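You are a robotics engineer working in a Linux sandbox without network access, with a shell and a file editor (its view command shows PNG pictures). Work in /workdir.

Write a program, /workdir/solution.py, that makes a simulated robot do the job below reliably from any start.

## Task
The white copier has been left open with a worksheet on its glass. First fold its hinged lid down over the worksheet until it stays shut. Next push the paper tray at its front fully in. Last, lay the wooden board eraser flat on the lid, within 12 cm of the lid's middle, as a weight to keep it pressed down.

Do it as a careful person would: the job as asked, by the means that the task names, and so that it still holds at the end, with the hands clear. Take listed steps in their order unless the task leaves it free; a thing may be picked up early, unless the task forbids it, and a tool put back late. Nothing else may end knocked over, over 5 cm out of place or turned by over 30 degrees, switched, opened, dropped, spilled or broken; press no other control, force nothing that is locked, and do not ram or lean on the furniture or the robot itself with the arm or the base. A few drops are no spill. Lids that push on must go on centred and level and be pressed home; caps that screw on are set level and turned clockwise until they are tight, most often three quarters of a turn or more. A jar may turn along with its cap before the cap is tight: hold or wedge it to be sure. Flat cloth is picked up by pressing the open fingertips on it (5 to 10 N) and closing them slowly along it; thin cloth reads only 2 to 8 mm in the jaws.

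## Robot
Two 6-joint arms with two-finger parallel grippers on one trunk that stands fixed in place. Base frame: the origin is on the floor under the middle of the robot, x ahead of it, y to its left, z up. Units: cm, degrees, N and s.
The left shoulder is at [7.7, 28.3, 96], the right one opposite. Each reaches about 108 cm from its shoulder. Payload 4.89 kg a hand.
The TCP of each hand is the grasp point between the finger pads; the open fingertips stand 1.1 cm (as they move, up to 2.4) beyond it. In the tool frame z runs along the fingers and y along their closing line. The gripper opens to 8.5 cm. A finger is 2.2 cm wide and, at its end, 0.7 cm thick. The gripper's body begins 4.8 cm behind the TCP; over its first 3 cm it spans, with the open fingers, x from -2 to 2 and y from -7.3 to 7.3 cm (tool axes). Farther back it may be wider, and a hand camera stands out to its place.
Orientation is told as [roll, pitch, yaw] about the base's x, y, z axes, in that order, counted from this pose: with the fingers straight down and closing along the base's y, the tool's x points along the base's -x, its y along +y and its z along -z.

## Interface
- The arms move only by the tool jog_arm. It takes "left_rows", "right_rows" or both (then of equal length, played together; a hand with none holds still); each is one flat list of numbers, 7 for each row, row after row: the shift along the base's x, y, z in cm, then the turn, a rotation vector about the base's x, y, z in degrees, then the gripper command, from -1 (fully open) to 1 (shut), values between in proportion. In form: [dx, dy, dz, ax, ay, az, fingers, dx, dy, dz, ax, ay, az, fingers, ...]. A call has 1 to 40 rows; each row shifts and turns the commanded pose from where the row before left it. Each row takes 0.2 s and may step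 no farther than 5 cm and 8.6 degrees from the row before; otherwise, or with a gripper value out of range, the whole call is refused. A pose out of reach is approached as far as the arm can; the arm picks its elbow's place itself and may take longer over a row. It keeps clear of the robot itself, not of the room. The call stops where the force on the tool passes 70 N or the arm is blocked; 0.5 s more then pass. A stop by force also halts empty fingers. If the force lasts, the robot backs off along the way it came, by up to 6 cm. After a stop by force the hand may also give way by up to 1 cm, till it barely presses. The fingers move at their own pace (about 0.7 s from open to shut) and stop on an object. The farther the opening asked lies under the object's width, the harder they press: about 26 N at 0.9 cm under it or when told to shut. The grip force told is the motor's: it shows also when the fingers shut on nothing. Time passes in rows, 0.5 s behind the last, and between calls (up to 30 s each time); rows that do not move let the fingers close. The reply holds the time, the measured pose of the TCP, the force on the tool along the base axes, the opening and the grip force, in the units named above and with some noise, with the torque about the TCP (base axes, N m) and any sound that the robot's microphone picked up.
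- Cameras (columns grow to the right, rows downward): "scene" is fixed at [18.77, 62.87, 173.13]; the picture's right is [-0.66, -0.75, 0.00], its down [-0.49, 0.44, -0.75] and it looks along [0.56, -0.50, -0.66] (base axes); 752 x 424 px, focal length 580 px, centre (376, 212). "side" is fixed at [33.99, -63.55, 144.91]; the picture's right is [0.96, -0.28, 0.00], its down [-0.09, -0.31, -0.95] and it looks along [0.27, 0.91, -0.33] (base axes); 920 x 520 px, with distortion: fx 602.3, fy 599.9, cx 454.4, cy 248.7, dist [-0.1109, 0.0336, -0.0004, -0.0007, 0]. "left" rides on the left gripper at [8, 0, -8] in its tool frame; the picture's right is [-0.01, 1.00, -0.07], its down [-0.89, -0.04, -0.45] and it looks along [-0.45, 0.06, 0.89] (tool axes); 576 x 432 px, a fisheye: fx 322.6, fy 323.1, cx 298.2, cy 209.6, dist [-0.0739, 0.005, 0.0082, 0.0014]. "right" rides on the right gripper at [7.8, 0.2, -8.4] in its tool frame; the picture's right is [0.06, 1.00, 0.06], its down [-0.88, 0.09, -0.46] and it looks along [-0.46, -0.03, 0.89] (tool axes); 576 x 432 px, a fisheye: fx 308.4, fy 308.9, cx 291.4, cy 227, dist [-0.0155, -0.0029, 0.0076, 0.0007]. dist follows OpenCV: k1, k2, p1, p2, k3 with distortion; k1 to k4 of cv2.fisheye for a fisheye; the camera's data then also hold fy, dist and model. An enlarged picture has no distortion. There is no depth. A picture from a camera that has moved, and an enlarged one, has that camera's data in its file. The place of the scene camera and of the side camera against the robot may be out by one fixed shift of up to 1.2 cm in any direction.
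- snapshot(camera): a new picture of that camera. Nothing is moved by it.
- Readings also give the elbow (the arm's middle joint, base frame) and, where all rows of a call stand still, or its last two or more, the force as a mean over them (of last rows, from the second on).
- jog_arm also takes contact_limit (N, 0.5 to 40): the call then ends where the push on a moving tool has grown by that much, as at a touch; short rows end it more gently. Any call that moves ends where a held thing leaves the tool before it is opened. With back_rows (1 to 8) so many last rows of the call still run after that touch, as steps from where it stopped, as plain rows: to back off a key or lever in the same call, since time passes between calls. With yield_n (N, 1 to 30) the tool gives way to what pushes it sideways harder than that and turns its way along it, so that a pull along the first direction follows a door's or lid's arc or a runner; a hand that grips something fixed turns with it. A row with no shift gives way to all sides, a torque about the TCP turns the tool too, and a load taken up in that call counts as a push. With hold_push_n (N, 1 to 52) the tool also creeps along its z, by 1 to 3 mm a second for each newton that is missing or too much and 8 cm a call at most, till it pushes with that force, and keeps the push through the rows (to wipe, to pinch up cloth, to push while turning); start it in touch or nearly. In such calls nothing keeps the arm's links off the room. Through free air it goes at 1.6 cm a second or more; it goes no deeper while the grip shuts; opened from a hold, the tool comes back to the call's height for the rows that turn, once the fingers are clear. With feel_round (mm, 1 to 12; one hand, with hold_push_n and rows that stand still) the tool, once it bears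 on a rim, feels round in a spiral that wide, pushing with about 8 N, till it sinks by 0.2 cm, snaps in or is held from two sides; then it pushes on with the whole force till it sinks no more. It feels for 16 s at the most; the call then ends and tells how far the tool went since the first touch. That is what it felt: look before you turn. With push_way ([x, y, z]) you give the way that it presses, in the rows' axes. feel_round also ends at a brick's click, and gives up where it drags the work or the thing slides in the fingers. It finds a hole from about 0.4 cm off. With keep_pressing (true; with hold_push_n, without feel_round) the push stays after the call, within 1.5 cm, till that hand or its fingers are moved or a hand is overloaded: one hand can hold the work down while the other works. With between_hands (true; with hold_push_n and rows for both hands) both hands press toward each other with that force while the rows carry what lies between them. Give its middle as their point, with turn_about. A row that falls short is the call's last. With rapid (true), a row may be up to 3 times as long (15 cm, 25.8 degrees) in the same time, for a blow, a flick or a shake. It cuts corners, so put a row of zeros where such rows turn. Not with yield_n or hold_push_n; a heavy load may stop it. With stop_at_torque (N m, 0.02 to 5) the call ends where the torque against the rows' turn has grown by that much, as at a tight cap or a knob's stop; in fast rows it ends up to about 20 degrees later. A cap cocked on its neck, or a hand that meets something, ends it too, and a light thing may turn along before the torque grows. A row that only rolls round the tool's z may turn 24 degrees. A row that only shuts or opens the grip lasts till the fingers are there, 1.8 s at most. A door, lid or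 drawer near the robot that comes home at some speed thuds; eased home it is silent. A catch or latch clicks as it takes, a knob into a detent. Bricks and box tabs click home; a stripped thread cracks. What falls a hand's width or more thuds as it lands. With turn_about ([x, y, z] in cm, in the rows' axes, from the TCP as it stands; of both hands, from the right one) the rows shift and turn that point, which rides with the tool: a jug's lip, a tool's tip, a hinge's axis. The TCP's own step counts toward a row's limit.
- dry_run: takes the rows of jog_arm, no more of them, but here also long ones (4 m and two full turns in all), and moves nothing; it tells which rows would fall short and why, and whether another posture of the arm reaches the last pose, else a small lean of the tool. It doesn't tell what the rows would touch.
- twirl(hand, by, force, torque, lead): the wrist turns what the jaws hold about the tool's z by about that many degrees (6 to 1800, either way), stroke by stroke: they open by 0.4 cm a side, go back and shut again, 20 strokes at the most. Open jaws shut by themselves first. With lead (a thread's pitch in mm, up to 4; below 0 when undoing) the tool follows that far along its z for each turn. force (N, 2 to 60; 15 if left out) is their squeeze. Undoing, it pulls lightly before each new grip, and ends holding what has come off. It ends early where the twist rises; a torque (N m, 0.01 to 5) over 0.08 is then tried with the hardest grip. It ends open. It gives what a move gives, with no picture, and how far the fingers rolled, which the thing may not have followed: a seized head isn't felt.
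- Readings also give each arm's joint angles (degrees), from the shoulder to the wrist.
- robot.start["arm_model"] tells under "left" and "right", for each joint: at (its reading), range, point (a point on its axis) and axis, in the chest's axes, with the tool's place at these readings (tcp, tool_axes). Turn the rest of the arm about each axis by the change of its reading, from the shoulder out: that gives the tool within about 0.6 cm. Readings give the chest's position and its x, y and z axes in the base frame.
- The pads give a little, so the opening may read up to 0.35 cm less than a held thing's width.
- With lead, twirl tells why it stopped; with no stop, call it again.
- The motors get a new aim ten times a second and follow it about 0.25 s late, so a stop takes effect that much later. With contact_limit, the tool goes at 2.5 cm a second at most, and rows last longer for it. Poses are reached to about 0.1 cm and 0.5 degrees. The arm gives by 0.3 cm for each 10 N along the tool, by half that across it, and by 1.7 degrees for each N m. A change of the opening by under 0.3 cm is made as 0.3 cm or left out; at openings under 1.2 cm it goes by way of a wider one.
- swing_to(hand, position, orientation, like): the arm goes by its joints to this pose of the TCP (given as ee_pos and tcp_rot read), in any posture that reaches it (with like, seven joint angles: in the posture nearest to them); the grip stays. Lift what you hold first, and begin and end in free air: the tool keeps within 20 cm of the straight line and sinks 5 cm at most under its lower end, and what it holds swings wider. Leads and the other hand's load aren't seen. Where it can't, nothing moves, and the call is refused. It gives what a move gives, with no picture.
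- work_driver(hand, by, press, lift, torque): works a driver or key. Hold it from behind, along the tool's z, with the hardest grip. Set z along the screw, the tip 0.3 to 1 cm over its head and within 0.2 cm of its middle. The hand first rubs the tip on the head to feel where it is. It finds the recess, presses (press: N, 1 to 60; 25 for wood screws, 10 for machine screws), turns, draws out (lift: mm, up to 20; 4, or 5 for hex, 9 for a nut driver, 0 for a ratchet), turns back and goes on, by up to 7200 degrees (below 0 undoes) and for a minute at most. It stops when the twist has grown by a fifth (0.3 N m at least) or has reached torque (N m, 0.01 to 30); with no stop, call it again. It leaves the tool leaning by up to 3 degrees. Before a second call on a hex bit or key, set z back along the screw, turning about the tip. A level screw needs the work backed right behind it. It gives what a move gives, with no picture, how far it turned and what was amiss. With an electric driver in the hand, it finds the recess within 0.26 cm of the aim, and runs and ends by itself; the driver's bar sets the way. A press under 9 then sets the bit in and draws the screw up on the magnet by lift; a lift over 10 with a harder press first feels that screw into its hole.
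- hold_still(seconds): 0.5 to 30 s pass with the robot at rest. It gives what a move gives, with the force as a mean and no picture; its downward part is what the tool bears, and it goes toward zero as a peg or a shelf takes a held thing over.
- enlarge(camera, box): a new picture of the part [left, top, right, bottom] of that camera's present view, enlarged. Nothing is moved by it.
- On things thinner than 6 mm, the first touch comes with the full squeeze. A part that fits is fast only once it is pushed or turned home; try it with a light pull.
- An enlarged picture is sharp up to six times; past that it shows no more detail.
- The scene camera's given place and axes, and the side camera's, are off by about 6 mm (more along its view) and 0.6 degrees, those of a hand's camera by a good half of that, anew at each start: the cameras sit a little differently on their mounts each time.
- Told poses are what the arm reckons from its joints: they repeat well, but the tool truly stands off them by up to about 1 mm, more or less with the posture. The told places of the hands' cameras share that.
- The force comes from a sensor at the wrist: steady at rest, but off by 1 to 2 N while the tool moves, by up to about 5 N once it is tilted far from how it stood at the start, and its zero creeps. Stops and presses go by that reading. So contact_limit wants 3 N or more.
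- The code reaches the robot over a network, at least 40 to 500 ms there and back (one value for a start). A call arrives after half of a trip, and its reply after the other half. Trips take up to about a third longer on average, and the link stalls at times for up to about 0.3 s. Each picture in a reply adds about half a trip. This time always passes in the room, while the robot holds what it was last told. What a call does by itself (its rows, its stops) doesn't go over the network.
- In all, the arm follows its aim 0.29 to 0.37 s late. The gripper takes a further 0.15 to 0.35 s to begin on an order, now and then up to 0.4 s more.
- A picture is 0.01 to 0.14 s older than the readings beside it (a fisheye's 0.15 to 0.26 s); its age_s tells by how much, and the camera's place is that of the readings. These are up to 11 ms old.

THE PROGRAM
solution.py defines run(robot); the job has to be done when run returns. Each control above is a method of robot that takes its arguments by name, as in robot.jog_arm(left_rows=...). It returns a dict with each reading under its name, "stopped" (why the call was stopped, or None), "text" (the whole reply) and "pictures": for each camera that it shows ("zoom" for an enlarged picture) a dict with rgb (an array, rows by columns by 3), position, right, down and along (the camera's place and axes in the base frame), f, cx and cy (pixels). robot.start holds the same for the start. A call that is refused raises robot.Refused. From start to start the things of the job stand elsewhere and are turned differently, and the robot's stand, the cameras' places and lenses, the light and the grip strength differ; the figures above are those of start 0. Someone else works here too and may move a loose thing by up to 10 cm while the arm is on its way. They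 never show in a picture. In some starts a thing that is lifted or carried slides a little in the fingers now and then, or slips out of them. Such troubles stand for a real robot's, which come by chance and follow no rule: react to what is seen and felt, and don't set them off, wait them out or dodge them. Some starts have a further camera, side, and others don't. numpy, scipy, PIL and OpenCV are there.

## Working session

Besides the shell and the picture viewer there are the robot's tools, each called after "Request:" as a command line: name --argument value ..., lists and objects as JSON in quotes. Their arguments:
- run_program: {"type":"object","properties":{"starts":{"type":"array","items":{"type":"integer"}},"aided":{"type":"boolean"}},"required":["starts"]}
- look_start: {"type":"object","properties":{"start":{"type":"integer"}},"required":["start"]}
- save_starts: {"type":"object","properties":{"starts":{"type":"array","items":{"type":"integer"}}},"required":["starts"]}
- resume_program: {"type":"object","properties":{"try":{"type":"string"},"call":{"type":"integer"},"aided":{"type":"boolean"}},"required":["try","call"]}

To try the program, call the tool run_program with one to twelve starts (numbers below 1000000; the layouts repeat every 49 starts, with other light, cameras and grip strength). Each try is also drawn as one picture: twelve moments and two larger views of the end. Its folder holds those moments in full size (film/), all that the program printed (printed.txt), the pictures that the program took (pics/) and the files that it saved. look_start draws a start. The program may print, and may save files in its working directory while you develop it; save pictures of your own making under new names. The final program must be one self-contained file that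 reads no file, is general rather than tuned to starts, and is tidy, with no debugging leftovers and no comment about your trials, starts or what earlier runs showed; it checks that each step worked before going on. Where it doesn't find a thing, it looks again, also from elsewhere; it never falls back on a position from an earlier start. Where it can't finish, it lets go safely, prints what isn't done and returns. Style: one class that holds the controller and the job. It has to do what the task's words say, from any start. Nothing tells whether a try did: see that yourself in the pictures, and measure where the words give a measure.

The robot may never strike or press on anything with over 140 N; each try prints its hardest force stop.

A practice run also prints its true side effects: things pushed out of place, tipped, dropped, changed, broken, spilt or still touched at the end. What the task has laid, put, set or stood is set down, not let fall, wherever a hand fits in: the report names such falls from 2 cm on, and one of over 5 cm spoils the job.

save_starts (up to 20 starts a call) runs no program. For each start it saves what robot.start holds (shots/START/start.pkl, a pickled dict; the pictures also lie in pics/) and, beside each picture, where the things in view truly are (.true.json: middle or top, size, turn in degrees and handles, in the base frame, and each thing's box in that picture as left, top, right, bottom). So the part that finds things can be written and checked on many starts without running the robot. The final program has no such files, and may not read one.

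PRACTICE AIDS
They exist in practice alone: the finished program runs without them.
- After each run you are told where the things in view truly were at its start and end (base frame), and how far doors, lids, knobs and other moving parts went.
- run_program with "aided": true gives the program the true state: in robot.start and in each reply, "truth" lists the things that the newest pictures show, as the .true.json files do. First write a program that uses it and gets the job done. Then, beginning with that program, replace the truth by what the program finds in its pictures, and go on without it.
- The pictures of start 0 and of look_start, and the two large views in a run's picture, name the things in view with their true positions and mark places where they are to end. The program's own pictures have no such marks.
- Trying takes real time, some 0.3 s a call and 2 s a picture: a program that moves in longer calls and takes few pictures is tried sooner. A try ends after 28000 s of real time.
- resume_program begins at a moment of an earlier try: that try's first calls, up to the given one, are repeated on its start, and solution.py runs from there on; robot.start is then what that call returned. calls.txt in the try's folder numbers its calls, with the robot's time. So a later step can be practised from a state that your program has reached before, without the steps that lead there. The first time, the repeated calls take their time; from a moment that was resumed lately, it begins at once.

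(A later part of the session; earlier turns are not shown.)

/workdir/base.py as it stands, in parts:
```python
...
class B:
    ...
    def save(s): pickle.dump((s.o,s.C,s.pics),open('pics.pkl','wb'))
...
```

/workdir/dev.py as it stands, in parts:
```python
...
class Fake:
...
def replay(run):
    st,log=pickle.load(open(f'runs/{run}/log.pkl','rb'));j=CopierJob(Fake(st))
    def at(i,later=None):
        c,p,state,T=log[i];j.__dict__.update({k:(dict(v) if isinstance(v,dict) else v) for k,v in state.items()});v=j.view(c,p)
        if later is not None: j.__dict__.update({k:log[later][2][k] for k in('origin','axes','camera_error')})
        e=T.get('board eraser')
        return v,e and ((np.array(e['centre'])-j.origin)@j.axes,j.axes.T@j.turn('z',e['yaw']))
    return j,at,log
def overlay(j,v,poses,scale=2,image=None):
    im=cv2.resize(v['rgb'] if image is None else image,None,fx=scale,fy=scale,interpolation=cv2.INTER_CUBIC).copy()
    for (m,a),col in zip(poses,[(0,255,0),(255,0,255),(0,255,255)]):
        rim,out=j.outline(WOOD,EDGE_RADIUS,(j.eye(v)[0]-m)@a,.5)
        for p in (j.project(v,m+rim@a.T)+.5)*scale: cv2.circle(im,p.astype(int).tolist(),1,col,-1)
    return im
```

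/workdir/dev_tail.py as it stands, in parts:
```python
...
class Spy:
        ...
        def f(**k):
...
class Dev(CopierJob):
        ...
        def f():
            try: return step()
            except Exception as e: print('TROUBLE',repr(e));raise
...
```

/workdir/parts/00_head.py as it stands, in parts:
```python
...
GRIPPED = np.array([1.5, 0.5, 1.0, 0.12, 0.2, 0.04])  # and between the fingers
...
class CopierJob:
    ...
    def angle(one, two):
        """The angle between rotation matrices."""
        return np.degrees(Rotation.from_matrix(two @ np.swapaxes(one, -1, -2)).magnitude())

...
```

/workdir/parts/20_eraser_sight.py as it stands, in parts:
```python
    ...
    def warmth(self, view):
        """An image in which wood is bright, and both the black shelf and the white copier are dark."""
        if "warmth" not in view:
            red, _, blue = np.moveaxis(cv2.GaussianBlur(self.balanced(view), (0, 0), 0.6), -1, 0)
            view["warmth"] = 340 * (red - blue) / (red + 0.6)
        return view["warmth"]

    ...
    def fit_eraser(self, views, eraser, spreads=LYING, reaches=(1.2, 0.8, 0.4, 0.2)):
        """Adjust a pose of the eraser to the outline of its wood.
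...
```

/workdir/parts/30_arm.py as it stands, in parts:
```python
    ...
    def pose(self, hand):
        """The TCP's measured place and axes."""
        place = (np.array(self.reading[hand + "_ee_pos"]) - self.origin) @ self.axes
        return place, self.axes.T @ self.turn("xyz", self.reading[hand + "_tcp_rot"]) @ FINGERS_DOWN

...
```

```bash
cd /workdir && cat parts/50* parts/60* parts/70* parts/80*
```

```text
    # ---------------------------------------------------------------- the lid and the tray

    def lid_stroke(self):
        """The hand and the postures that lead the lid's free edge down along its arc."""
        angles = np.radians(np.linspace(min(self.lid_angle + 12, 86), 4, 16))
        arc = LID_PRESS_RADIUS * np.stack([-np.cos(angles), 0 * angles, np.sin(angles)], 1)
        slope, yaw, aside = self.grid(range(25, 76, 10), range(-45, 46, 15), (-8, 0, 8)).T
        tips = arc + (LID_MIDDLE[1] + aside)[:, None, None] * Y
        turns = self.turn("yz", np.column_stack([slope - 90, yaw]))[:, None] @ FINGERS_DOWN
        angle, self.lid_angle = self.lid_angle, 0.0
        try:
            return self.best_stroke(tips, turns, abs(slope - 55) / 30 + abs(yaw) / 25 + abs(aside) / 15, -Z, 0.6)
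        finally:
            self.lid_angle = angle

    def shut_lid(self):
        """Fold the lid down with the closed fingertips and press it home."""
        hand, path = self.lid_stroke()
        self.begin_stroke(hand, path)
        stopped = self.jog(hand, *self.forward(hand, self.resample(path, 1.5)[1:])[:2])
        short = np.inf if stopped else self.press_home(hand, -Z, -LID_MIDDLE[2], (12, 20, 30, 40), -np.inf)
        self.shift(hand, 3 * Z if stopped else 7 * Z - X)
        views = self.look_round()
        self.lid_angle = self.see_lid(views)
        if abs(short) > 1.4 or self.lid_angle > 5:
            raise RuntimeError("the lid did not stay shut")
        self.lid_angle, self.felt_height = 0.0, self.origin[2] + short
        self.fit_copier([dict(view, lid_angle=0.0) for view in views])

    def tray_stroke(self):
        """The hand and the postures that push the tray in; the fingers may begin steeper than they end."""
        ahead = np.append(np.linspace(self.tray_out + 3.5, 0.8, 6), 0)
        styles = self.grid(range(-150, 181, 30), (20, 35, 65, 95), (20, 35, 50, 65), range(-60, 61, 15), (-3, 0, 3))
        spin, first, last, yaw, aside = styles.T[..., None]
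        slopes = last + (first - last) * ahead / ahead[0]
        tips = TRAY_HANDLE + np.stack(np.broadcast_arrays(-ahead, aside, -np.maximum(slopes - 55, 0) / 33), -1)
        angles = np.stack(np.broadcast_arrays(spin, slopes - 90, yaw), -1)
        turns = (self.turn("zyz", angles.reshape(-1, 3)) @ FINGERS_DOWN).reshape(*tips.shape, 3)
        drawbacks = np.maximum(first, last) / 50 + abs(yaw) / 50 + abs(np.sin(np.radians(spin))) / 2 + abs(aside) / 10
        out, self.tray_out = self.tray_out, -3.0
        try:
            return self.best_stroke(tips, turns, drawbacks[:, 0], X, 0.1)
        finally:
            self.tray_out = out

    def push_tray(self):
        """Push the tray in by its handle till it stands against its stop."""
        hand, path = self.tray_stroke()
        self.begin_stroke(hand, path)
        self.follow(hand, path[:-1], limit=35)
        short = self.press_home(hand, X, TRAY_HANDLE[0], (7, 15, 24, 35), -0.1)
        self.shift(hand, -2 * X)
        self.jog(hand, *self.forward(hand, self.resample([self.joints(hand), path[3], path[2]], 1.5)[1:])[:2])
        views = self.look_round()
        if short < -1.0:
            short += self.refit_copier(views)
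        else:
            self.fit_copier(views)
        seen = self.see_tray(views)
        if seen is None:
            self.follow(hand, path[2::-1], limit=15)
            seen = self.see_tray(self.survey(hand, TRAY_HANDLE - 3 * X))
        self.tray_out = max(seen or 0.0, short)
        if short > 0.6 or self.tray_out > 1.4:
            raise RuntimeError("the tray did not go fully in")
        self.tray_out = 0.0

    # ---------------------------------------------------------------- choosing a grasp

    def footprint(self, eraser):
        """The eraser's foot point, its heading as a turn about z, its width and its height."""
        middle, axes = eraser
        width, height = ERASER[:0:-1] if self.on_side(axes) else ERASER[1:]
        heading = self.turn("z", np.degrees(np.arctan2(axes[1, 0], axes[0, 0])))
        return middle - height / 2 * Z, heading, width, height

    def grasp_poses(self, eraser, styles):
        """TCP poses and held widths for grasp styles: rows of flip, pitch, roll, shift along, across, up."""
        foot, heading, width, height = self.footprint(eraser)
        turns = heading @ self.turn("zyx", styles[:, :3]) @ FINGERS_DOWN
        roll = np.radians(styles[:, 2])
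        spans = width * np.cos(roll) + (height - 0.8) * abs(np.sin(roll))
        tips = styles[:, 3:] + 1.7 * self.on_side(eraser[1]) * Z
        tips[:, 2] += 0.65 - 0.8 * abs(roll) + HALF_FINGER * abs(turns[:, 2, 0]) + (spans / 2 + 0.7) * abs(np.sin(roll))
        tips[:, 1] += (height / 2 + 0.4 - tips[:, 2]) * np.tan(roll)
        return foot + tips @ heading.T - self.finger_reach(spans)[:, None] * turns[..., 2], turns, spans

    def rate_grasps(self, eraser, styles):
        """The best of these grasps with either hand: its merit, free space, hand, style and opening."""
        places, turns, spans = self.grasp_poses(eraser, styles)
        play = 3.2 if self.on_side(eraser[1]) else 1.7
        openings = np.minimum(np.round(2 * (spans + play + 2 * abs(styles[:, 4]))) / 2, WIDE_OPEN)
        flaw = (((styles[:, 1:] / (80, 24, 5.5, 2.2, 1.3)) ** 2).sum(1) + (styles[:, 2] / 26) ** 6
                + abs(styles[:, 2]) * (styles[:, 5] / 10 + abs(styles[:, 4]) / 60))
        options = []
        for hand, opening in itertools.product(HANDS, np.unique(openings)):
            rows = np.flatnonzero(openings == opening)
            room = self.room_at(hand, places[rows], turns[rows], opening)
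            above = places[rows] + self.way_out(turns[rows])
            room = np.minimum(room, self.room_at(hand, above, turns[rows], opening))
            room[~self.inverse(hand, above + 8.5 * Z, turns[rows])[1]] -= 1.0
            room[~self.reaches_lid(hand, places[rows] - eraser[0], turns[rows])] -= 3.0
            merit = 1.6 * np.minimum(room, 1) + 0.35 * np.clip(room - 1, 0, 1.2) - 0.5 - 0.6 * flaw[rows]
            best = merit.argmax()
            options.append((merit[best], room[best], hand, styles[rows[best]], opening))
        return max(options, key=lambda option: option[0])

    def reaches_lid(self, hand, offsets, turns):
        """Which of the grasps (the TCP from the eraser's middle, and its axes) can bring it over the lid."""
        goal = LID_MIDDLE - 7.5 * X + (ERASER[2] / 2 + CARRY_HEIGHT) * Z
        return np.any([self.inverse(hand, goal + offsets @ spin.T, spin @ turns)[1]
                       for spin in self.turn("z", [[-60], [0], [60]])], 0)

    def best_grasp(self, eraser):
        styles = self.grid((0, 180), range(-56, 57, 8), range(-24, 25, 3), (-3.6, -1.8, 0, 1.8, 3.6), (-1, 0, 1), (0, 0.5))
        rough = self.rate_grasps(eraser, styles)[3]
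        return self.rate_grasps(eraser, rough + self.grid([0], range(-6, 7, 2), np.arange(-2, 2.1, 0.5),
                                                          (-0.5, 0, 0.5), [0], [0]))

    @staticmethod
    def way_out(turns):
        """The shift, upward in the plane of the pads, that takes the fingers off the eraser."""
        way = Z - turns[..., 1] * turns[..., 2:, 1]
        return CLEARANCE * way / np.linalg.norm(way, axis=-1, keepdims=True)

    # ---------------------------------------------------------------- choosing a drag

    def better_places(self, eraser, merit):
        """Shifts along the shelf after which the eraser is easier to grasp, with their merits, the best first."""
        middle, axes = eraser
        options = []
        for goal in self.grid((-23.5, -21, -17, -12), (-28.6, -29.8, -31, -32), middle[2:]):
            near_edge = np.maximum(SHELF[0:4:2] - goal[:2] + (5, 3), 0) @ (0.08, 0.2)
            if goal[1] + abs(axes[1]) @ ERASER / 2 < BODY[2] - 1:
                worth = min(self.best_grasp((goal, axes))[0], 1.2)
                options.append((worth - near_edge - 0.01 * np.linalg.norm(goal - middle), goal - middle))
        return sorted((option for option in options if option[0] > merit + 0.1), key=lambda option: -option[0])

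    def drag_poses(self, eraser, styles, shift):
        """TCP poses with the shut fingertips on the shifted eraser; a style is spin, pitch, wrist's y, along, across."""
        foot, heading, _, height = self.footprint(eraser)
        spots = foot + height * Z + shift + styles[:, 3:] @ heading.T[:2]
        lean = np.degrees(np.arcsin(np.clip((spots[:, 1] - styles[:, 2]) / (TOOL_LENGTH + 2), -1, 1)))
        turns = self.turn("zxy", np.column_stack(np.broadcast_arrays(styles[:, 0], lean, styles[:, 1]))) @ FINGERS_DOWN
        return spots - self.fingertip(turns, -Z), turns

    def best_drag(self, eraser, merit):
        """The most useful drag that a hand has room for, as hand, style and shift. None if there is none."""
        foot, heading, width, height = self.footprint(eraser)
        styles = self.grid(range(-150, 181, 30), range(-60, 21, 10), (-32, -30, *np.arange(-28.5, -18, 0.8)),
                           (-4, -2, 0, 2, 4), (-1, 0, 1))
        spots = foot + styles[:, 3:] @ heading.T[:2]
        places, best = self.better_places(eraser, merit), (0.0, None)
        for hand in HANDS:
            at_start = self.room_at(hand, *self.drag_poses(eraser, styles, 0), 0.0)
            for (worth, whole), part in itertools.product(places, (1, 0.4)):
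                gain = part * (worth - max(merit, min(worth, 0) - 0.5)) * (1 if hand in self.surveyed else 0.8)
                if gain < best[0]:
                    continue
                shift, room = part * whole, at_start.copy()
                lead = SHELF_FRICTION * height * (shift @ heading)[:2] / np.linalg.norm(shift)
                overhung = (np.minimum(spots, spots + shift)[:, :2] < np.add(SHELF[0:4:2], 1)).any(1)
                tipping = (abs(styles[:, 3:] + lead) - np.array([ERASER[0], width]) / 2).max(1)
                room[overhung] = 0
                for way in (shift, shift / 2, DRAG_HOVER * Z, shift + DRAG_HOVER * Z):
                    fit = room > LEAST_ROOM
                    if fit.any():
                        there = self.room_at(hand, *self.drag_poses(eraser, styles[fit], way), 0.0)
                        room[fit] = np.minimum(room[fit], there)
                flaw = (styles[:, 1] / 150) ** 2 + (((styles[:, 3:] + lead / 3) / (12, 3)) ** 2).sum(1)
                flaw += 3 * np.maximum(tipping + 0.4, 0)
                scores = gain * (0.4 + np.minimum(room, 1.2) / 2) * np.exp(-1.2 * flaw) * (room > LEAST_ROOM)
                if scores.max() > best[0]:
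                    best = scores.max(), (hand, styles[scores.argmax()], shift)
        return best[1]
    # ---------------------------------------------------------------- moving the eraser

    @staticmethod
    def apart(one, two):
        """How far the eraser's ends lie apart between two of its poses."""
        return (np.linalg.norm(one[0] - two[0])
                + ERASER[0] / 2 * np.linalg.norm(np.cross(one[1][:, 0], two[1][:, 0])))

    def hover(self, hand, place, turn, opening):
        """Go over the eraser and look at it again; tells whether it still lies as it was seen."""
        expected, self.working = self.eraser, hand
        if hand not in self.surveyed:
            self.survey(hand, STRIP_SIGHT)
        joints = self.inverse(hand, place, turn)[0]
        self.make_way(hand, np.vstack([joints, *self.gate(hand, joints[0])]))
        if self.gaps(hand, self.joints(hand), opening).min() < 1.0:
            self.leave_strip(hand)
        self.set_jaws(hand, opening)
        self.go(hand, joints[0])
        self.see_eraser([self.look(hand)], trusted=True)
        return self.eraser is not None and self.apart(self.eraser, expected) < 0.7

    def leave_strip(self, hand):
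        way = self.gate(hand, self.joints(hand))
        if way:
            self.go(hand, way[-1])

    def drag(self, hand, style, shift, press):
        """Press the shut fingertips on the eraser and slide it along the shelf. Tells whether they slipped on it."""
        ways = np.linspace(0 * shift, shift, int(np.linalg.norm(shift) / 0.35) + 2)
        places, turns = self.drag_poses(self.eraser, style[None], ways)
        if not self.hover(hand, places[0] + DRAG_HOVER * Z, turns[0], 0.0):
            return False
        began = self.eraser[0]
        touched = self.line(hand, places[0] - Z, turns[0], step=0.2, contact_limit=4)
        higher = (self.pose(hand)[0] - places[0]) * Z
        if touched and higher[2] < 0.7:
            rows = np.maximum(np.arange(-7, len(ways)), 0)
            self.jog(hand, places[rows] + higher, turns[rows], hold_push_n=press, push_way=[0, 0, -1])
        self.shift(hand, DRAG_HOVER * Z, contact_limit=15)
        self.see_eraser([self.look(hand)])
        return self.eraser is not None and (self.eraser[0] - began - shift / 2) @ shift < 0

    def holds(self, hand):
        return self.asked[hand] == 0 and self.opening[hand] > ERASER[2] - 0.8

    def pick(self, hand, style, opening):
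        """Take the eraser by its long sides and raise it a little."""
        (place,), (turn,), _ = self.grasp_poses(self.eraser, style[None])
        if not self.hover(hand, place + self.way_out(turn), turn, opening):
            return
        (place,), (turn,), (span,) = self.grasp_poses(self.eraser, style[None])
        above = place + self.way_out(turn)
        self.line(hand, above, turn, contact_limit=7)
        self.line(hand, place, turn, step=0.4, contact_limit=7)
        if np.linalg.norm(self.pose(hand)[0] - place) < 0.7:
            self.set_jaws(hand, span - 1.0, rows=6)
            self.set_jaws(hand, 0.0)
            if self.holds(hand) and self.opening[hand] < span + 0.9:
                self.held[hand] = (self.eraser[0] - self.pose(hand)[0]) @ turn * (1, 0, 1), turn.T @ self.eraser[1]
                self.note_eraser(None)
            else:
                self.set_jaws(hand, opening)
        if self.held and self.room_at(hand, place + CLEARANCE * Z, turn)[0] > LEAST_ROOM:
            above = place + CLEARANCE * Z
        self.line(hand, above, turn, step=0.5, contact_limit=15)
        if not self.held:
            self.see_eraser([self.look(hand)])

    def lay_pose(self, hand):
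        """The TCP's pose that has the held eraser near the lid's middle: level, or tipped toward its felt."""
        middle, axes = self.held[hand]
        turn, up = self.pose(hand)[1], axes[:, 2]
        if self.opening[hand] < NARROW_GRIP:
            up = up * np.tan(np.radians(TIPPED)) - axes[:, 1] * np.sign(axes[2, 1])
        level = Rotation.align_vectors([Z], [turn @ up])[0].as_matrix() @ turn
        height = abs(level @ axes)[2] @ ERASER
        choices = self.grid(range(0, -9, -2), (-6, -3, 0, 3, 6), range(-180, 180, 10))
        turns = self.turn("z", choices[:, 2:]) @ level
        places = LID_MIDDLE + choices * (1, 1, 0) + height / 2 * Z - turns @ middle
        above = places + CARRY_HEIGHT * Z
        room = np.minimum(self.room_at(hand, above, turns) - CARRY_HEIGHT, self.room_at(hand, places, turns))
        bend = self.inverse(hand, above, turns)[0][:, 2]
        merit = (3 * np.minimum(room, 0) - np.hypot(*choices[:, :2].T) / 8 - abs(choices[:, 2]) / 90
                 + np.minimum(bend, 30) / 30 - np.linalg.norm(places - self.pose(hand)[0], axis=1) / 20)
        if room[merit.argmax()] < -1.5:
            raise RuntimeError("the lid's middle is out of reach")
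        return places[merit.argmax()], turns[merit.argmax()]

    def carry(self, hand):
        """Take the held eraser, low over the lid, to above where it is to lie."""
        (place, turn), (end, end_turn) = self.pose(hand), self.lay_pose(hand)
        end = end + CARRY_HEIGHT * Z
        corner = np.array([*place[:2], max(end[2], place[2])]), turn
        places, turns = map(np.concatenate, zip(self.between((place, turn), corner, 2),
                                                self.between(corner, (end, end_turn), 5)))
        joints, possible = self.inverse(hand, places, turns)
        self.make_way(hand, joints[possible])
        return self.follow(hand, self.plan(hand, joints[-1], joints[:-1][possible[:-1]], berth=3.0), limit=12)

    def lay(self, hand):
        """Carry the eraser over the lid, set it down till it bears there, and let go. Tells whether it got there."""
        for _ in range(4):
            if not self.holds(hand):
                break
            self.see_held(hand)
            place, turn = self.lay_pose(hand)
            if np.linalg.norm((self.pose(hand)[0] - place)[:2]) > 6 or self.angle(self.pose(hand)[1], turn) > 25:
                self.carry(hand)
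                continue
            self.line(hand, place + 2.5 * Z, turn, contact_limit=8)
            for limit in (7, 15):
                if self.holds(hand) and self.pose(hand)[0][2] > place[2] + 0.4:
                    self.line(hand, place - 1.2 * Z, turn, step=0.15, contact_limit=limit)
            if self.pose(hand)[0][2] < place[2] + 1.2:
                break
        else:
            raise RuntimeError("the eraser could not be brought down on the lid")
        arrived = self.holds(hand)
        self.let_go(hand)
        self.see_eraser([self.look(hand)])
        return arrived

    def let_go(self, hand):
        """Open the fingers, if they still hold the eraser, and lift them off it."""
        (place, turn), (middle, axes) = self.pose(hand), self.held.pop(hand)
        if self.holds(hand):
            self.set_jaws(hand, self.opening[hand] + (0.8 if self.opening[hand] < NARROW_GRIP else 2.0), rows=6)
            self.shift(hand, self.way_out(turn), contact_limit=15)
            self.note_eraser((place + turn @ middle, turn @ axes))
            self.eraser = None

    def eraser_is_laid(self):
        middle, axes = self.eraser
        return (not self.on_side(axes) and abs(middle[2] - ERASER[2] / 2) < 0.7
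                and np.linalg.norm((middle - LID_MIDDLE)[:2]) < 11.0)

    def lay_eraser(self):
        """Bring the eraser onto the lid; where no hand fits round it, first drag it to a better place."""
        drags, slips, set_down = 0, 0, False
        for _ in range(12):
            if self.held:
                set_down = self.lay(self.working)
            if self.eraser is None:
                self.find_eraser()
            if set_down and self.eraser_is_laid():
                return
            merit, room, *grasp = self.best_grasp(self.eraser)
            effort = drags - min(slips, len(DRAG_PRESSES) - 1)
            cramped = merit < 0.55 - 0.2 * effort or room < 0.85 - 0.1 * effort
            drag = self.best_drag(self.eraser, merit) if cramped and self.eraser[0][2] < 0 else None
            if drag:
                drags += 1
                slips += self.drag(*drag, DRAG_PRESSES[drags - 1 - effort])
            elif room > 0.1:
                self.pick(*grasp)
            else:
                raise RuntimeError("no hand fits in beside the eraser")
        raise RuntimeError("the eraser did not come to lie on the lid")
    # ---------------------------------------------------------------- the job

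    def withdraw(self):
        """Set down what is still held, and take both hands back to where they began."""
        for hand in list(self.held):
            if self.holds(hand):
                self.shift(hand, (SHELF_Z - self.pose(hand)[0][2]) * Z, step=0.3, contact_limit=6)
            self.let_go(hand)
        for hand in sorted(HANDS, key=lambda h: h != self.working):
            if self.box_distance(self.pose(hand)[0][None], [COPIER_BOX, OUTPUT_SHELF])[0] < 22:
                self.make_way(hand, self.home[hand][None])
                self.go(hand, self.home[hand])

    def attempt(self, step, tries):
        """Do a step, again if it goes wrong. Returns what was amiss the last time, or None."""
        trouble = None
        for _ in range(tries):
            try:
                return step()
            except (RuntimeError, ValueError, self.robot.Refused) as error:
                trouble = str(error)
        return trouble

    def work(self):
        trouble = self.attempt(self.find_copier, 1)
        if trouble:
            print(f"Nothing is done: {trouble}.")
            return
        steps = {"shut the lid": self.shut_lid, "push the tray in": self.push_tray,
                 "lay the eraser on the lid": self.lay_eraser}
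        for index, step in enumerate(steps.values()):
            trouble = self.attempt(step, 3)
            if trouble:
                print(f"Not done: {', '.join(list(steps)[index:])} ({trouble}).")
                break
        trouble = self.attempt(self.withdraw, 3)
        if trouble:
            print(f"Not done: take the hands clear ({trouble}).")


def run(robot):
    CopierJob(robot).work()
```

```bash
cd /workdir && cat dev_tail.py edit.py dev.py odd.py brief.sh probe5.py
```

```text
import pickle,time,traceback
np.set_printoptions(precision=2,suppress=True,linewidth=200)
class Spy:
    def __init__(s,r): s.r=r;s.start=r.start;s.Refused=r.Refused;s.job=None;s.truth={}
    def note(s,r):
        t=r.get('truth')
        if t: s.truth.update({x['name']:x for x in (t['things'] if isinstance(t,dict) else t)})
    def __getattr__(s,n):
        def f(**k):
            try: out=getattr(s.r,n)(**k)
            except s.Refused as e: print('  REFUSED',n,e);raise
            j=s.job;s.note(out)
            if n=='jog_arm':
                h=[a for a in k if a.endswith('rows')][0][:-5];old=j.reading;j.reading=out
                extra=[l[:70] for l in out['text'].split('\n') if not l.startswith(('left','right','chest','t:'))]
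                print('  %.1f'%out['t'],h[0],len(k[h+'_rows'])//7,j.pose(h)[0],'F',j.force(h).round(1),'op',out[h+'_opening'],'gap %.2f'%j.gaps(h,j.joints(h)).min(),k.get('contact_limit',''),*extra);j.reading=old
            if n=='dry_run' and 'short' in out['text']: print('  DRY',out['text'][:300])
            return out
        return f
class Dev(CopierJob):
    def state(s):
        return dict(origin=s.origin,axes=s.axes,camera_error={k:v.copy() for k,v in s.camera_error.items()},lid_angle=s.lid_angle,tray_out=s.tray_out,eraser=s.eraser,held=dict(s.held),opening=dict(s.opening),asked=dict(s.asked),felt_height=s.felt_height,white=dict(s.white),reading=dict(s.reading,pictures=0))
    def view(s,c,p):
        s.log.append((c,p,s.state(),dict(s.robot.truth)));print('   view',len(s.log)-1,c);return super().view(c,p)
    def show(s,e): return 'None' if e is None else '%s %.0f tilt %.0f'%(e[0],(np.degrees(np.arctan2(e[1][1,0],e[1][0,0]))+90)%180-90,np.degrees(np.arccos(min(1,abs(e[1][2,2])))))
    def true_eraser(s):
        e=s.robot.truth.get('board eraser')
        return '' if e is None else ' TRUE '+s.show(((np.array(e['centre'])-s.origin)@s.axes,s.axes.T@s.turn('z',e['yaw'])))+' %s'%e['tilt']
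    def fit_copier(s,*a,**k):
        t=time.process_time();r=super().fit_copier(*a,**k);T=s.robot.truth
        print('COPIER share %.2f'%r,s.origin,'%.2f'%np.degrees(np.arctan2(s.axes[1,0],s.axes[0,0])),('err',(s.origin-T['copier lid']['pivot'])@s.axes) if 'copier lid' in T else '','%.1fs'%(time.process_time()-t));return r
    def see_lid(s,v): r=super().see_lid(v);print('LID',r,s.robot.truth.get('copier lid',{}).get('now'));return r
    def see_tray(s,v): r=super().see_tray(v);print('TRAY',r and round(r,1),s.robot.truth.get('copier paper tray',{}).get('now'));return r
    def begin_stroke(s,h,path): print('STROKE',h,Rotation.from_matrix(s.forward(h,path[[0,-1]])[1]@FINGERS_DOWN).as_euler('zyz',degrees=True).round().tolist());super().begin_stroke(h,path)
    def press_home(s,*a): r=super().press_home(*a);print('SHORT %.2f'%r);return r
    def see_eraser(s,*a,**k): super().see_eraser(*a,**k);print('ERASER',s.show(s.eraser),s.true_eraser())
    def see_held(s,h):
        b=s.held[h];super().see_held(h);p,R=s.pose(h);print('HELD',b[0],s.held[h][0],s.show((p+R@s.held[h][0],R@s.held[h][1])),s.true_eraser())
    def survey(s,h,t): print('SURVEY',h,t);return super().survey(h,t)
    def best_grasp(s,e): t=time.process_time();g=super().best_grasp(e);s.quiet or print('GRASP merit %.2f room %.2f'%g[:2],*g[2:],'%.1fs'%(time.process_time()-t));return g
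    def drag(s,*a): print('DRAG',*a);return super().drag(*a)
    def better_places(s,*a): s.quiet=1;r=super().better_places(*a);s.quiet=0;return r
    quiet=0
    def pick(s,*a): print('PICK');return super().pick(*a)
    def lay(s,*a): print('LAY');return super().lay(*a)
    def withdraw(s,*a): print('WITHDRAW');return super().withdraw(*a)
    def plan(s,h,*a,**k):
        t=time.process_time();p=super().plan(h,*a,**k);print('  plan',len(p),'%.1fs'%(time.process_time()-t),'room %.2f'%s.gaps(h,s.resample(p,.7)).min());return p
    def attempt(s,step,tries):
        def f():
            try: return step()
            except Exception as e: print('TROUBLE',repr(e));raise
        return super().attempt(f,tries)
def run(robot):
    spy=Spy(robot);spy.note(robot.start);j=Dev(spy);spy.job=j;j.log=[]
    try: j.work()
    except Exception: print('CRASH',traceback.format_exc()[-1200:])
    print('END t',j.reading['t']);print(' '*3000)
    pickle.dump((robot.start,j.log),open('log.pkl','wb'))
def sub(f,a,b):
    f='/workdir/parts/'+[x for x in __import__('os').listdir('/workdir/parts') if x.startswith(f)][0]
    s=open(f).read();assert s.count(a)==1,(f,a,s.count(a));open(f,'w').write(s.replace(a,b))
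def method(f,name,new):
    f='/workdir/parts/'+[x for x in __import__('os').listdir('/workdir/parts') if x.startswith(f)][0]
    import re
    s=open(f).read();a=s.index('    def %s('%name);m=re.search(r'\n\n(    (def |@|# ---)|\ndef )',s[a:]);b=a+m.start()+1 if m else len(s)
    open(f,'w').write(s[:a]+new.strip('\n')+'\n'+s[b:])
from lib import *
import glob,time
def source(): return ''.join(open(f).read() for f in sorted(glob.glob('/workdir/parts/*.py')))
exec(source(),globals())
class Fake:
    class Refused(Exception): pass
    def __init__(s,st): s.start=st
def job(s):
    j=CopierJob(Fake(start(s)));o,y=frame(s);j.origin=o;j.axes=Rz(y)
    e=truth(s)['board eraser']
    return j,((np.array(e['centre'])-o)@j.axes,Rz(np.radians(e['yaw'])-y))
names=['up']*5+['elb']+['fore']*8+['bump','cap']+['w1']*3+['w2']*2+['w3a','w3b','w3c','w3d']+[n for n in ['tip','pad','pad2','spr','palm','base']+['cpl']*5 for _ in range(4)]+['cam','brk']+['blk']*4
def worst(g,n=4):
    b={}
    for k,v in zip(names,g): b[k]=min(v,b.get(k,99))
    return ' '.join('%s %.2f'%kv for kv in sorted(b.items(),key=lambda kv:kv[1])[:n])
RUNS=[r for r in sorted(glob.glob('runs/016_*'))]+['runs/015_start%d'%s for s in (22,14,8)]
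def logged(j,run):
    """views of a logged run: (kind, view, eraser truth, reading)"""
    out=[];felt=None
    for l in pickle.load(open(run+'/log.pkl','rb'))[2]:
        if l[0]=='felt': felt=l[1];continue
        j.reading=l[4];j.lid_angle=0.;j.opening={h:float(np.clip(l[4][h+'_opening'],0,8.5)) for h in HANDS}
        out.append((l[0],j.view(l[1],l[2]),l[3],l[4]))
    return out,felt
def replay(run):
    st,log=pickle.load(open(f'runs/{run}/log.pkl','rb'));j=CopierJob(Fake(st))
    def at(i,later=None):
        c,p,state,T=log[i];j.__dict__.update({k:(dict(v) if isinstance(v,dict) else v) for k,v in state.items()});v=j.view(c,p)
        if later is not None: j.__dict__.update({k:log[later][2][k] for k in('origin','axes','camera_error')})
        e=T.get('board eraser')
        return v,e and ((np.array(e['centre'])-j.origin)@j.axes,j.axes.T@j.turn('z',e['yaw']))
    return j,at,log
def overlay(j,v,poses,scale=2,image=None):
    im=cv2.resize(v['rgb'] if image is None else image,None,fx=scale,fy=scale,interpolation=cv2.INTER_CUBIC).copy()
    for (m,a),col in zip(poses,[(0,255,0),(255,0,255),(0,255,255)]):
        rim,out=j.outline(WOOD,EDGE_RADIUS,(j.eye(v)[0]-m)@a,.5)
        for p in (j.project(v,m+rim@a.T)+.5)*scale: cv2.circle(im,p.astype(int).tolist(),1,col,-1)
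    return im
import sys,glob,re
import numpy as np
for d in sorted(glob.glob(f'runs/{sys.argv[1]}_*')):
    L=open(d+'/printed.txt').read().split('\n');ph='';out=[];n=dict(DRAG=0,PICK=0,SURVEY=0);sh=[];fm={}
    for i,l in enumerate(L):
        w=l.split(' ')[0]
        if w in('STROKE','SURVEY','DRAG','PICK','LAY','WITHDRAW'): ph=w if w!='STROKE' else ('TRAY' if sh else 'LID')
        if w in n: n[w]+=1
        if w=='SHORT': sh.append(l.split()[1])
        if w in('TROUBLE','CRASH','Not','Nothing') or l.startswith(('  REFUSED','  DRY','ERASER None','TRAY None')): out.append(l[:90])
        m=re.search(r' F \[([^]]*)\]',l)
        if m: fm[ph]=max(fm.get(ph,0),round(float(np.linalg.norm(np.array(m[1].split(),float)))))
        if 'stopped' in l and (ph in('PICK','SURVEY','WITHDRAW') or 'left the tool' in l or re.search(r' (12|8) stopped',l) and ph=='LAY' or ' 15 stopped' in l and ph=='DRAG') or re.search('sound|thud|heard',l) : out.append(ph+re.sub(' +',' ',l)[:150])
    cs=[l.split()[2] for l in L if l.startswith('COPIER')];g=[l.split()[2]+'/'+l.split()[4] for l in L if l.startswith('GRASP')]
    print(d.split('start')[1],'d%d p%d s%d'%tuple(n.values()),'short',*sh,'cop',cs[0],min(cs),'grasp',*g,'F',*[k[:1]+str(v) for k,v in fm.items()],*['\n      '+o for o in out])
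#!/bin/sh
for d in /workdir/runs/$1_*; do echo "== $(basename $d)"; grep -E "^(LID|TRAY|SHORT|ERASER|GRASP|DRAG|HELD|TROUBLE|CRASH|Not|  REFUSED|  DRY|END)" $d/printed.txt | sed 's/  */ /g;s/ tilt 0//g' | cut -c1-150 | tr '\n' '|'; echo; done

def fo(s,hand,path,limit=None):
    if s.held and not hasattr(s,'dropped'):
        s.dropped=1
        if s.origin[1]<-24 and s.origin[0]<95:
            path=s.resample(path,1.);P,R=s.forward(hand,path)[:2];E=P+R@s.held[hand][0];k=np.argmax(E[:,2]>0)
            CopierJob.follow(s,hand,path[:k+1],limit);print('FAULT drop at',E[k]);s.set_jaws(hand,6.5);s.set_jaws(hand,0.);return 'left the tool'
        CopierJob.follow(s,hand,path,limit);m,a=s.held[hand];R=s.pose(hand)[1];ax=(R@a)[:,0];opt=[]
        for sg in (-62,62):
            for yaw in range(-90,91,15):
                T=s.turn('z',yaw)@Rotation.from_rotvec(ax*sg,degrees=True).as_matrix()@R;P=LID_MIDDLE+(-2,-3,6.5)-T@m
                opt.append((min(s.room_at(hand,P,T)[0],1)-abs(yaw)/200,P,T))
        _,P,T=max(opt,key=lambda o:o[0]);q=s.inverse(hand,P,T)[0];s.make_way(hand,q);s.go(hand,q[0]);print('FAULT side',_);s.set_jaws(hand,5.6);s.shift(hand,-5*T[:,2]+Z);s.set_jaws(hand,0.);s.shift(hand,4*Z);return 'left'
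    return CopierJob.follow(s,hand,path,limit)
Dev.follow=fo
```

```bash
cd /workdir && grep -nE "^(HELD|LAY|PICK|TROUBLE|Not|ERASER|GRASP|   view)" runs/029_start99/printed.txt | tail -40; sed -n '/^LAY/,$p' runs/029_start99/printed.txt | head -40 | cut -c1-190
```

```text
69:LAY
70:   view 19 right
71:HELD [-1.31  0.    1.2 ] [-1.11  0.02 -0.06] [-20.84 -28.86  -4.53] 58 tilt 17  TRUE [-20.63 -28.94  -5.69] 56 tilt 0 0
77:   view 20 right
78:ERASER [-18.26 -28.89 -10.5 ] 69 tilt 0  TRUE [-18.32 -28.99 -10.49] 69 tilt 0 0
79:GRASP merit 1.45 room 2.21 right [ 0.   6.  -2.  -1.8  0.   0. ] 6.5 0.4s
80:PICK
86:   view 21 right
87:ERASER [-18.28 -28.84 -10.49] 69 tilt 0  TRUE [-18.32 -28.99 -10.49] 69 tilt 0 0
93:LAY
94:   view 22 right
95:HELD [-1.59 -0.    1.18] [-1.45 -0.    0.18] [-18.42 -28.93  -5.04] 69 tilt 14  TRUE [-18.32 -28.99  -5.99] 69 tilt 0 0
98:   view 23 right
99:HELD [-1.45 -0.    0.18] [-1.42 -0.    0.2 ] [-14.36  -4.08   5.26] 69 tilt 0  TRUE [-14.46  -4.26   4.31] 69 tilt 0 14
103:   view 24 right
104:HELD [-1.42 -0.    0.2 ] [-1.42 -0.    0.21] [-14.39  -4.     3.9 ] 69 tilt 1  TRUE [-14.45  -4.16   3.01] 69 tilt 0 13
108:   view 25 right
109:HELD [-1.42 -0.    0.21] [-1.42  0.    0.22] [-14.37  -3.99   3.93] 69 tilt 0  TRUE [-14.45  -4.16   3.01] 69 tilt 0 14
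113:TROUBLE RuntimeError('the eraser could not be brought down on the lid')
114:LAY
115:   view 26 right
116:HELD [-1.42  0.    0.22] [-1.41  0.01  0.23] [-14.42  -4.04   3.89] 69 tilt 1  TRUE [-14.45  -4.16   2.91] 69 tilt 0 13
120:   view 27 right
121:HELD [-1.41  0.01  0.23] [-1.42  0.01  0.23] [-14.41  -3.97   3.94] 70 tilt 0  TRUE [-14.45  -4.16   3.01] 70 tilt 0 14
125:   view 28 right
126:HELD [-1.42  0.01  0.23] [-1.41  0.01  0.24] [-14.4   -4.     3.88] 69 tilt 0  TRUE [-14.45  -4.16   3.01] 69 tilt 0 13
130:   view 29 right
131:HELD [-1.41  0.01  0.24] [-1.43  0.01  0.23] [-14.4   -4.     3.85] 70 tilt 0  TRUE [-14.45  -4.16   3.01] 70 tilt 0 13
135:TROUBLE RuntimeError('the eraser could not be brought down on the lid')
136:LAY
137:   view 30 right
138:HELD [-1.43  0.01  0.23] [-1.44  0.01  0.23] [-14.42  -4.     3.85] 70 tilt 0  TRUE [-14.45  -4.16   2.91] 70 tilt 0 13
142:   view 31 right
143:HELD [-1.44  0.01  0.23] [-1.44  0.    0.24] [-14.4   -3.99   3.9 ] 70 tilt 0  TRUE [-14.45  -4.16   3.01] 70 tilt 0 14
147:   view 32 right
148:HELD [-1.44  0.    0.24] [-1.45  0.    0.24] [-14.36  -4.03   3.85] 70 tilt 0  TRUE [-14.35  -4.17   3.01] 70 tilt 0 13
152:   view 33 right
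153:HELD [-1.45  0.    0.24] [-1.41 -0.    0.26] [-14.43  -3.96   3.84] 70 tilt 0  TRUE [-14.45  -4.16   2.91] 70 tilt 0 13
157:TROUBLE RuntimeError('the eraser could not be brought down on the lid')
158:Not done: lay the eraser on the lid (the eraser could not be brought down on the lid).
LAY
   view 19 right
HELD [-1.31  0.    1.2 ] [-1.11  0.02 -0.06] [-20.84 -28.86  -4.53] 58 tilt 17  TRUE [-20.63 -28.94  -5.69] 56 tilt 0 0
  plan 20 0.1s room 0.99
  111.2 r 9 [-20.55 -29.44   0.52] F [ 0.2 -0.5 -2. ] op 4.84 gap 0.97 12
FAULT drop at [-19.98 -28.49   0.54]
  113.2 r 4 [-20.56 -29.43   0.52] F [ 0.2 -0.5 -1.3] op 6.52 gap 0.97  heard: thud
  115.5 r 4 [-20.56 -29.43   0.52] F [-0.1 -0.5 -1.4] op 0.0 gap 0.97 
   view 20 right
ERASER [-18.26 -28.89 -10.5 ] 69 tilt 0  TRUE [-18.32 -28.99 -10.49] 69 tilt 0 0
GRASP merit 1.45 room 2.21 right [ 0.   6.  -2.  -1.8  0.   0. ] 6.5 0.4s
PICK
  118.8 r 4 [-20.56 -29.43   0.52] F [ 0.1 -0.5 -1.2] op 6.52 gap 1.95 
  plan 7 0.1s room 1.95
  120.2 r 2 [-20.45 -29.07  -0.67] F [ 0.5 -0.2 -0.9] op 6.52 gap 2.79 15
  122.1 r 5 [-19.15 -29.52  -3.53] F [ 0.7 -0.3 -0.4] op 6.52 gap 3.01 
  123.5 r 2 [-19.02 -30.24  -4.63] F [-0.  -0.1 -0.4] op 6.52 gap 2.39 15
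   view 21 right
ERASER [-18.28 -28.84 -10.49] 69 tilt 0  TRUE [-18.32 -28.99 -10.49] 69 tilt 0 0
  125.0 r 1 [-19.   -30.35  -4.74] F [ 0.6  0.  -0.1] op 6.52 gap 2.27 7
  128.2 r 12 [-18.9  -30.26  -9.17] F [ 0.5 -0.2  0.1] op 6.52 gap 2.14 7
  131.1 r 9 [-18.91 -30.15  -9.15] F [ 0.9 -0.3  0.4] op 4.65 gap 1.99 
  132.7 r 4 [-18.91 -30.15  -9.15] F [ 0.9 -0.5  0.5] op 4.65 gap 1.99 
  135.2 r 9 [-18.95 -30.25  -4.7 ] F [ 0.3  0.2 -1.4] op 4.65 gap 1.49 15
LAY
   view 22 right
HELD [-1.59 -0.    1.18] [-1.45 -0.    0.18] [-18.42 -28.93  -5.04] 69 tilt 14  TRUE [-18.32 -28.99  -5.99] 69 tilt 0 0
  plan 18 0.1s room 0.74
  150.4 r 35 [-14.83  -5.26   5.93] F [ 0.8  0.  -1.1] op 4.65 gap 3.52 12
   view 23 right
HELD [-1.45 -0.    0.18] [-1.42 -0.    0.2 ] [-14.36  -4.08   5.26] 69 tilt 0  TRUE [-14.46  -4.26   4.31] 69 tilt 0 14
  151.8 r 2 [-14.95  -5.18   4.86] F [ 0.8  0.  -1.2] op 4.65 gap 2.30 8
  153.6 r 25 [-14.94  -5.18   4.59] F [ 0.9 -0.9  0. ] op 4.65 gap 2.06 7 stopped in row 6 (right hand): the force on the tool changed by as muc
  155.6 r 23 [-14.86  -5.17   4.57] F [0.6 0.2 1.4] op 4.65 gap 2.09 15 stopped in row 7 (right hand): the force on the tool changed by as muc
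   view 24 right
HELD [-1.42 -0.    0.2 ] [-1.42 -0.    0.21] [-14.39  -4.     3.9 ] 69 tilt 1  TRUE [-14.45  -4.16   3.01] 69 tilt 0 13
  156.7 r 1 [-14.94  -5.14   4.8 ] F [ 0.7  0.2 -1. ] op 4.65 gap 2.37 8
  158.4 r 25 [-14.89  -5.14   4.64] F [ 0.7 -0.1  0.4] op 4.65 gap 2.17 7 stopped in row 5 (right hand): the force on the tool changed by as muc
  160.6 r 24 [-14.83  -5.17   4.62] F [ 0.6 -0.7  1.5] op 4.65 gap 2.12 15 stopped in row 8 (right hand): the force on the tool changed by as muc
   view 25 right
```

```bash
cd /workdir && ls runs | sed 's/_start/ /' | awk '{a[$1]=a[$1]" "$2} END{for(k in a) print k":"a[k]}' | sort; cat p9.py; cat p8.py; grep -c TRUE runs/0{17,18,19,2*}_*/printed.txt | sed 's/runs.//;s/.printed.txt//' | tr '\n' ' '
```

```text
003: 1
004: 1 5
005: 1
006: 1 30
007: 22 5
008: 11 3
009: 21 22 30 9
010: 9
011: 33
012: 9
013: 9
014: 9
015: 0 12 14 17 20 21 22 8
016: 0 12 17 2 20 21
017: 0 1 5
018: 10 11 13 15 16 18 3 4 6 7
019: 19 23 24 25 26 27 28 29 30 32
020: 23 30 34 9
021: 20 24 29 30 32 54 59 61 72 9
022: 72
023: 31 33 34 35 51 57 62 63 66 70 71 72
024: 34 70 71 72
025: 49 50 52 53 55 56 58 60 64 65 67 73
026: 64 65
028: 104 105 113 114 98 99
029: 106 107 115 98 99
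from dev import *
from PIL import Image
np.set_printoptions(precision=1,suppress=True,linewidth=200)
ims=[]
for a in sys.argv[1:]:
    run,i=a.split(':');i=int(i);j,at,log=replay(run.replace('_','_start'));v,T=at(i,min(i+1,len(log)-1))
    F=sorted([j.fit_eraser([v],g) for su in (SHELF,LID) for ro in (0,90) for g in j.spot_eraser([v],su,ro)],key=lambda f:-f.score);F=[F[0]]+[f for f in F[1:] if j.apart(f.pose,F[0].pose)>.3]
    print(a,T and T[0],*['\n   %s %s n%d sh%.2f b%.1f sc%.0f felt %.1f'%(f.pose[0],f.pose[1][:,2],f.shown,f.share,f.backing,f.score,j.felt_shown(v,f.pose)) for f in F[:3]])
    im=overlay(j,v,[F[0].pose],2);c=(j.project(v,F[0].pose[0])*2).astype(int);im=np.pad(im,((200,200),(200,200),(0,0)));ims.append(im[c[1]:c[1]+400,c[0]:c[0]+400])
n=(len(ims)+1)//2;ims+=[ims[0]*0]
Image.fromarray(np.vstack([np.hstack(ims[:n]),np.hstack(ims[n:2*n])])).save('v/a.png')
from dev import *
import re
from multiprocessing import Pool
np.set_printoptions(precision=1,suppress=True,linewidth=200)
def one(run):
    j,at,log=replay(run);L=open(f'runs/{run}/printed.txt').read().split('\n');vs=[];out=[]
    for l in L:
        if l.startswith('   view'): vs.append(int(l.split()[1]))
        if l.startswith(('TRAY','HELD','LID')): vs=[]
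        if l.startswith('ERASER'):
            t=time.process_time();V=[at(i,min(vs[-1]+1,len(log)-1)) for i in vs];T=V[-1][1];tilt=log[vs[-1]][3].get('board eraser',{}).get('tilt')
            if T:
                j.eraser=None;j.see_eraser([v[0] for v in V]);e=j.eraser
                out.append((run,vs,tilt,e and bool(j.on_side(e[1])),e and round(float(j.apart(e,T)),2),'None' in l,e and e[1][:2,2].round(1),round(time.process_time()-t,1)))
            vs=[]
    return out
if __name__=='__main__':
    runs=[r[5:] for g in sys.argv[1:] for r in sorted(glob.glob(f'runs/{g}_*'))]
    with Pool(2) as p: R=sum(p.map(one,runs),[])
    print(len(R),'none',sum(r[3] is None for r in R),'was none',sum(r[5] for r in R),'cpu',max(r[-1] for r in R))
    for r in R:
        if r[2]>20 or r[3] or (r[4] or 0)>.8: print(*r)
017_start0:5 017_start1:16 017_start5:9 018_start10:13 018_start11:5 018_start13:5 018_start15:5 018_start16:5 018_start18:5 018_start3:6 018_start4:5 018_start6:7 018_start7:5 019_start19:5 019_start23:9 019_start24:5 019_start25:5 019_start26:5 019_start27:5 019_start28:5 019_start29:5 019_start30:5 019_start32:9 020_start23:10 020_start30:10 020_start34:10 020_start9:7 021_start20:8 021_start24:7 021_start29:5 021_start30:7 021_start32:8 021_start54:7 021_start59:7 021_start61:7 021_start72:11 021_start9:7 022_start72:13 023_start31:6 023_start33:7 023_start34:3 023_start35:5 023_start51:5 023_start57:5 023_start62:5 023_start63:5 023_start66:5 023_start70:2 023_start71:3 023_start72:3 024_start34:7 024_start70:7 024_start71:9 024_start72:8 025_start49:0 025_start50:0 025_start52:0 025_start53:0 025_start55:0 025_start56:0 025_start58:0 025_start60:0 025_start64:0 025_start65:0 025_start67:0 025_start73:0 026_start64:0 026_start65:0 028_start104:6 028_start105:8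 028_start113:8 028_start114:12 028_start98:8 028_start99:22 029_start106:7 029_start107:11 029_start115:7 029_start98:8 029_start99:17 
```

```bash
cd /workdir && cat > p10.py <<'E'
from dev import *
from PIL import Image
np.set_printoptions(precision=2,suppress=True,linewidth=200)
ims=[]
for a in sys.argv[1:]:
    run,i=a.split(':');i=int(i);j,at,log=replay(run.replace('_','_start'));v,T=at(i)
    h=v['camera'];P,R=j.pose(h);m,ax=j.held[h];g=(P+R@m,R@ax)
    F=[j.fit_eraser([v],g,GRIPPED/d) for d in (15,5,2,1)]
    print(a,T and T[0],g[0],*['\n   %s tilt %.0f n%d sh%.2f b%.1f sc%.0f'%(f.pose[0],j.angle(f.pose[1],g[1]),f.shown,f.share,f.backing,f.score) for f in F])
    w=np.clip(j.warmth(v)*2,0,255).astype(np.uint8);w=np.dstack([w,w,w+40*(1-v['free'])])
    ims.append(np.hstack([overlay(j,v,[F[0].pose,F[-1].pose],2)[200:,200:950],overlay(j,v,[F[0].pose,F[-1].pose],2,w)[200:,200:950]]))
Image.fromarray(np.vstack(ims)).save('v/a.png')
E
python p10.py 029_99:22
```

```text
029_99:22 [-18.32 -28.99  -5.99] [-18.37 -28.91  -6.05] 
   [-18.37 -28.88  -6.04] tilt 0 n27 sh0.69 b8.3 sc13 
   [-18.38 -28.88  -6.03] tilt 0 n27 sh0.66 b8.2 sc12 
   [-18.38 -28.88  -5.98] tilt 0 n27 sh0.62 b7.9 sc10 
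   [-18.39 -28.89  -5.96] tilt 0 n27 sh0.62 b7.9 sc10
```

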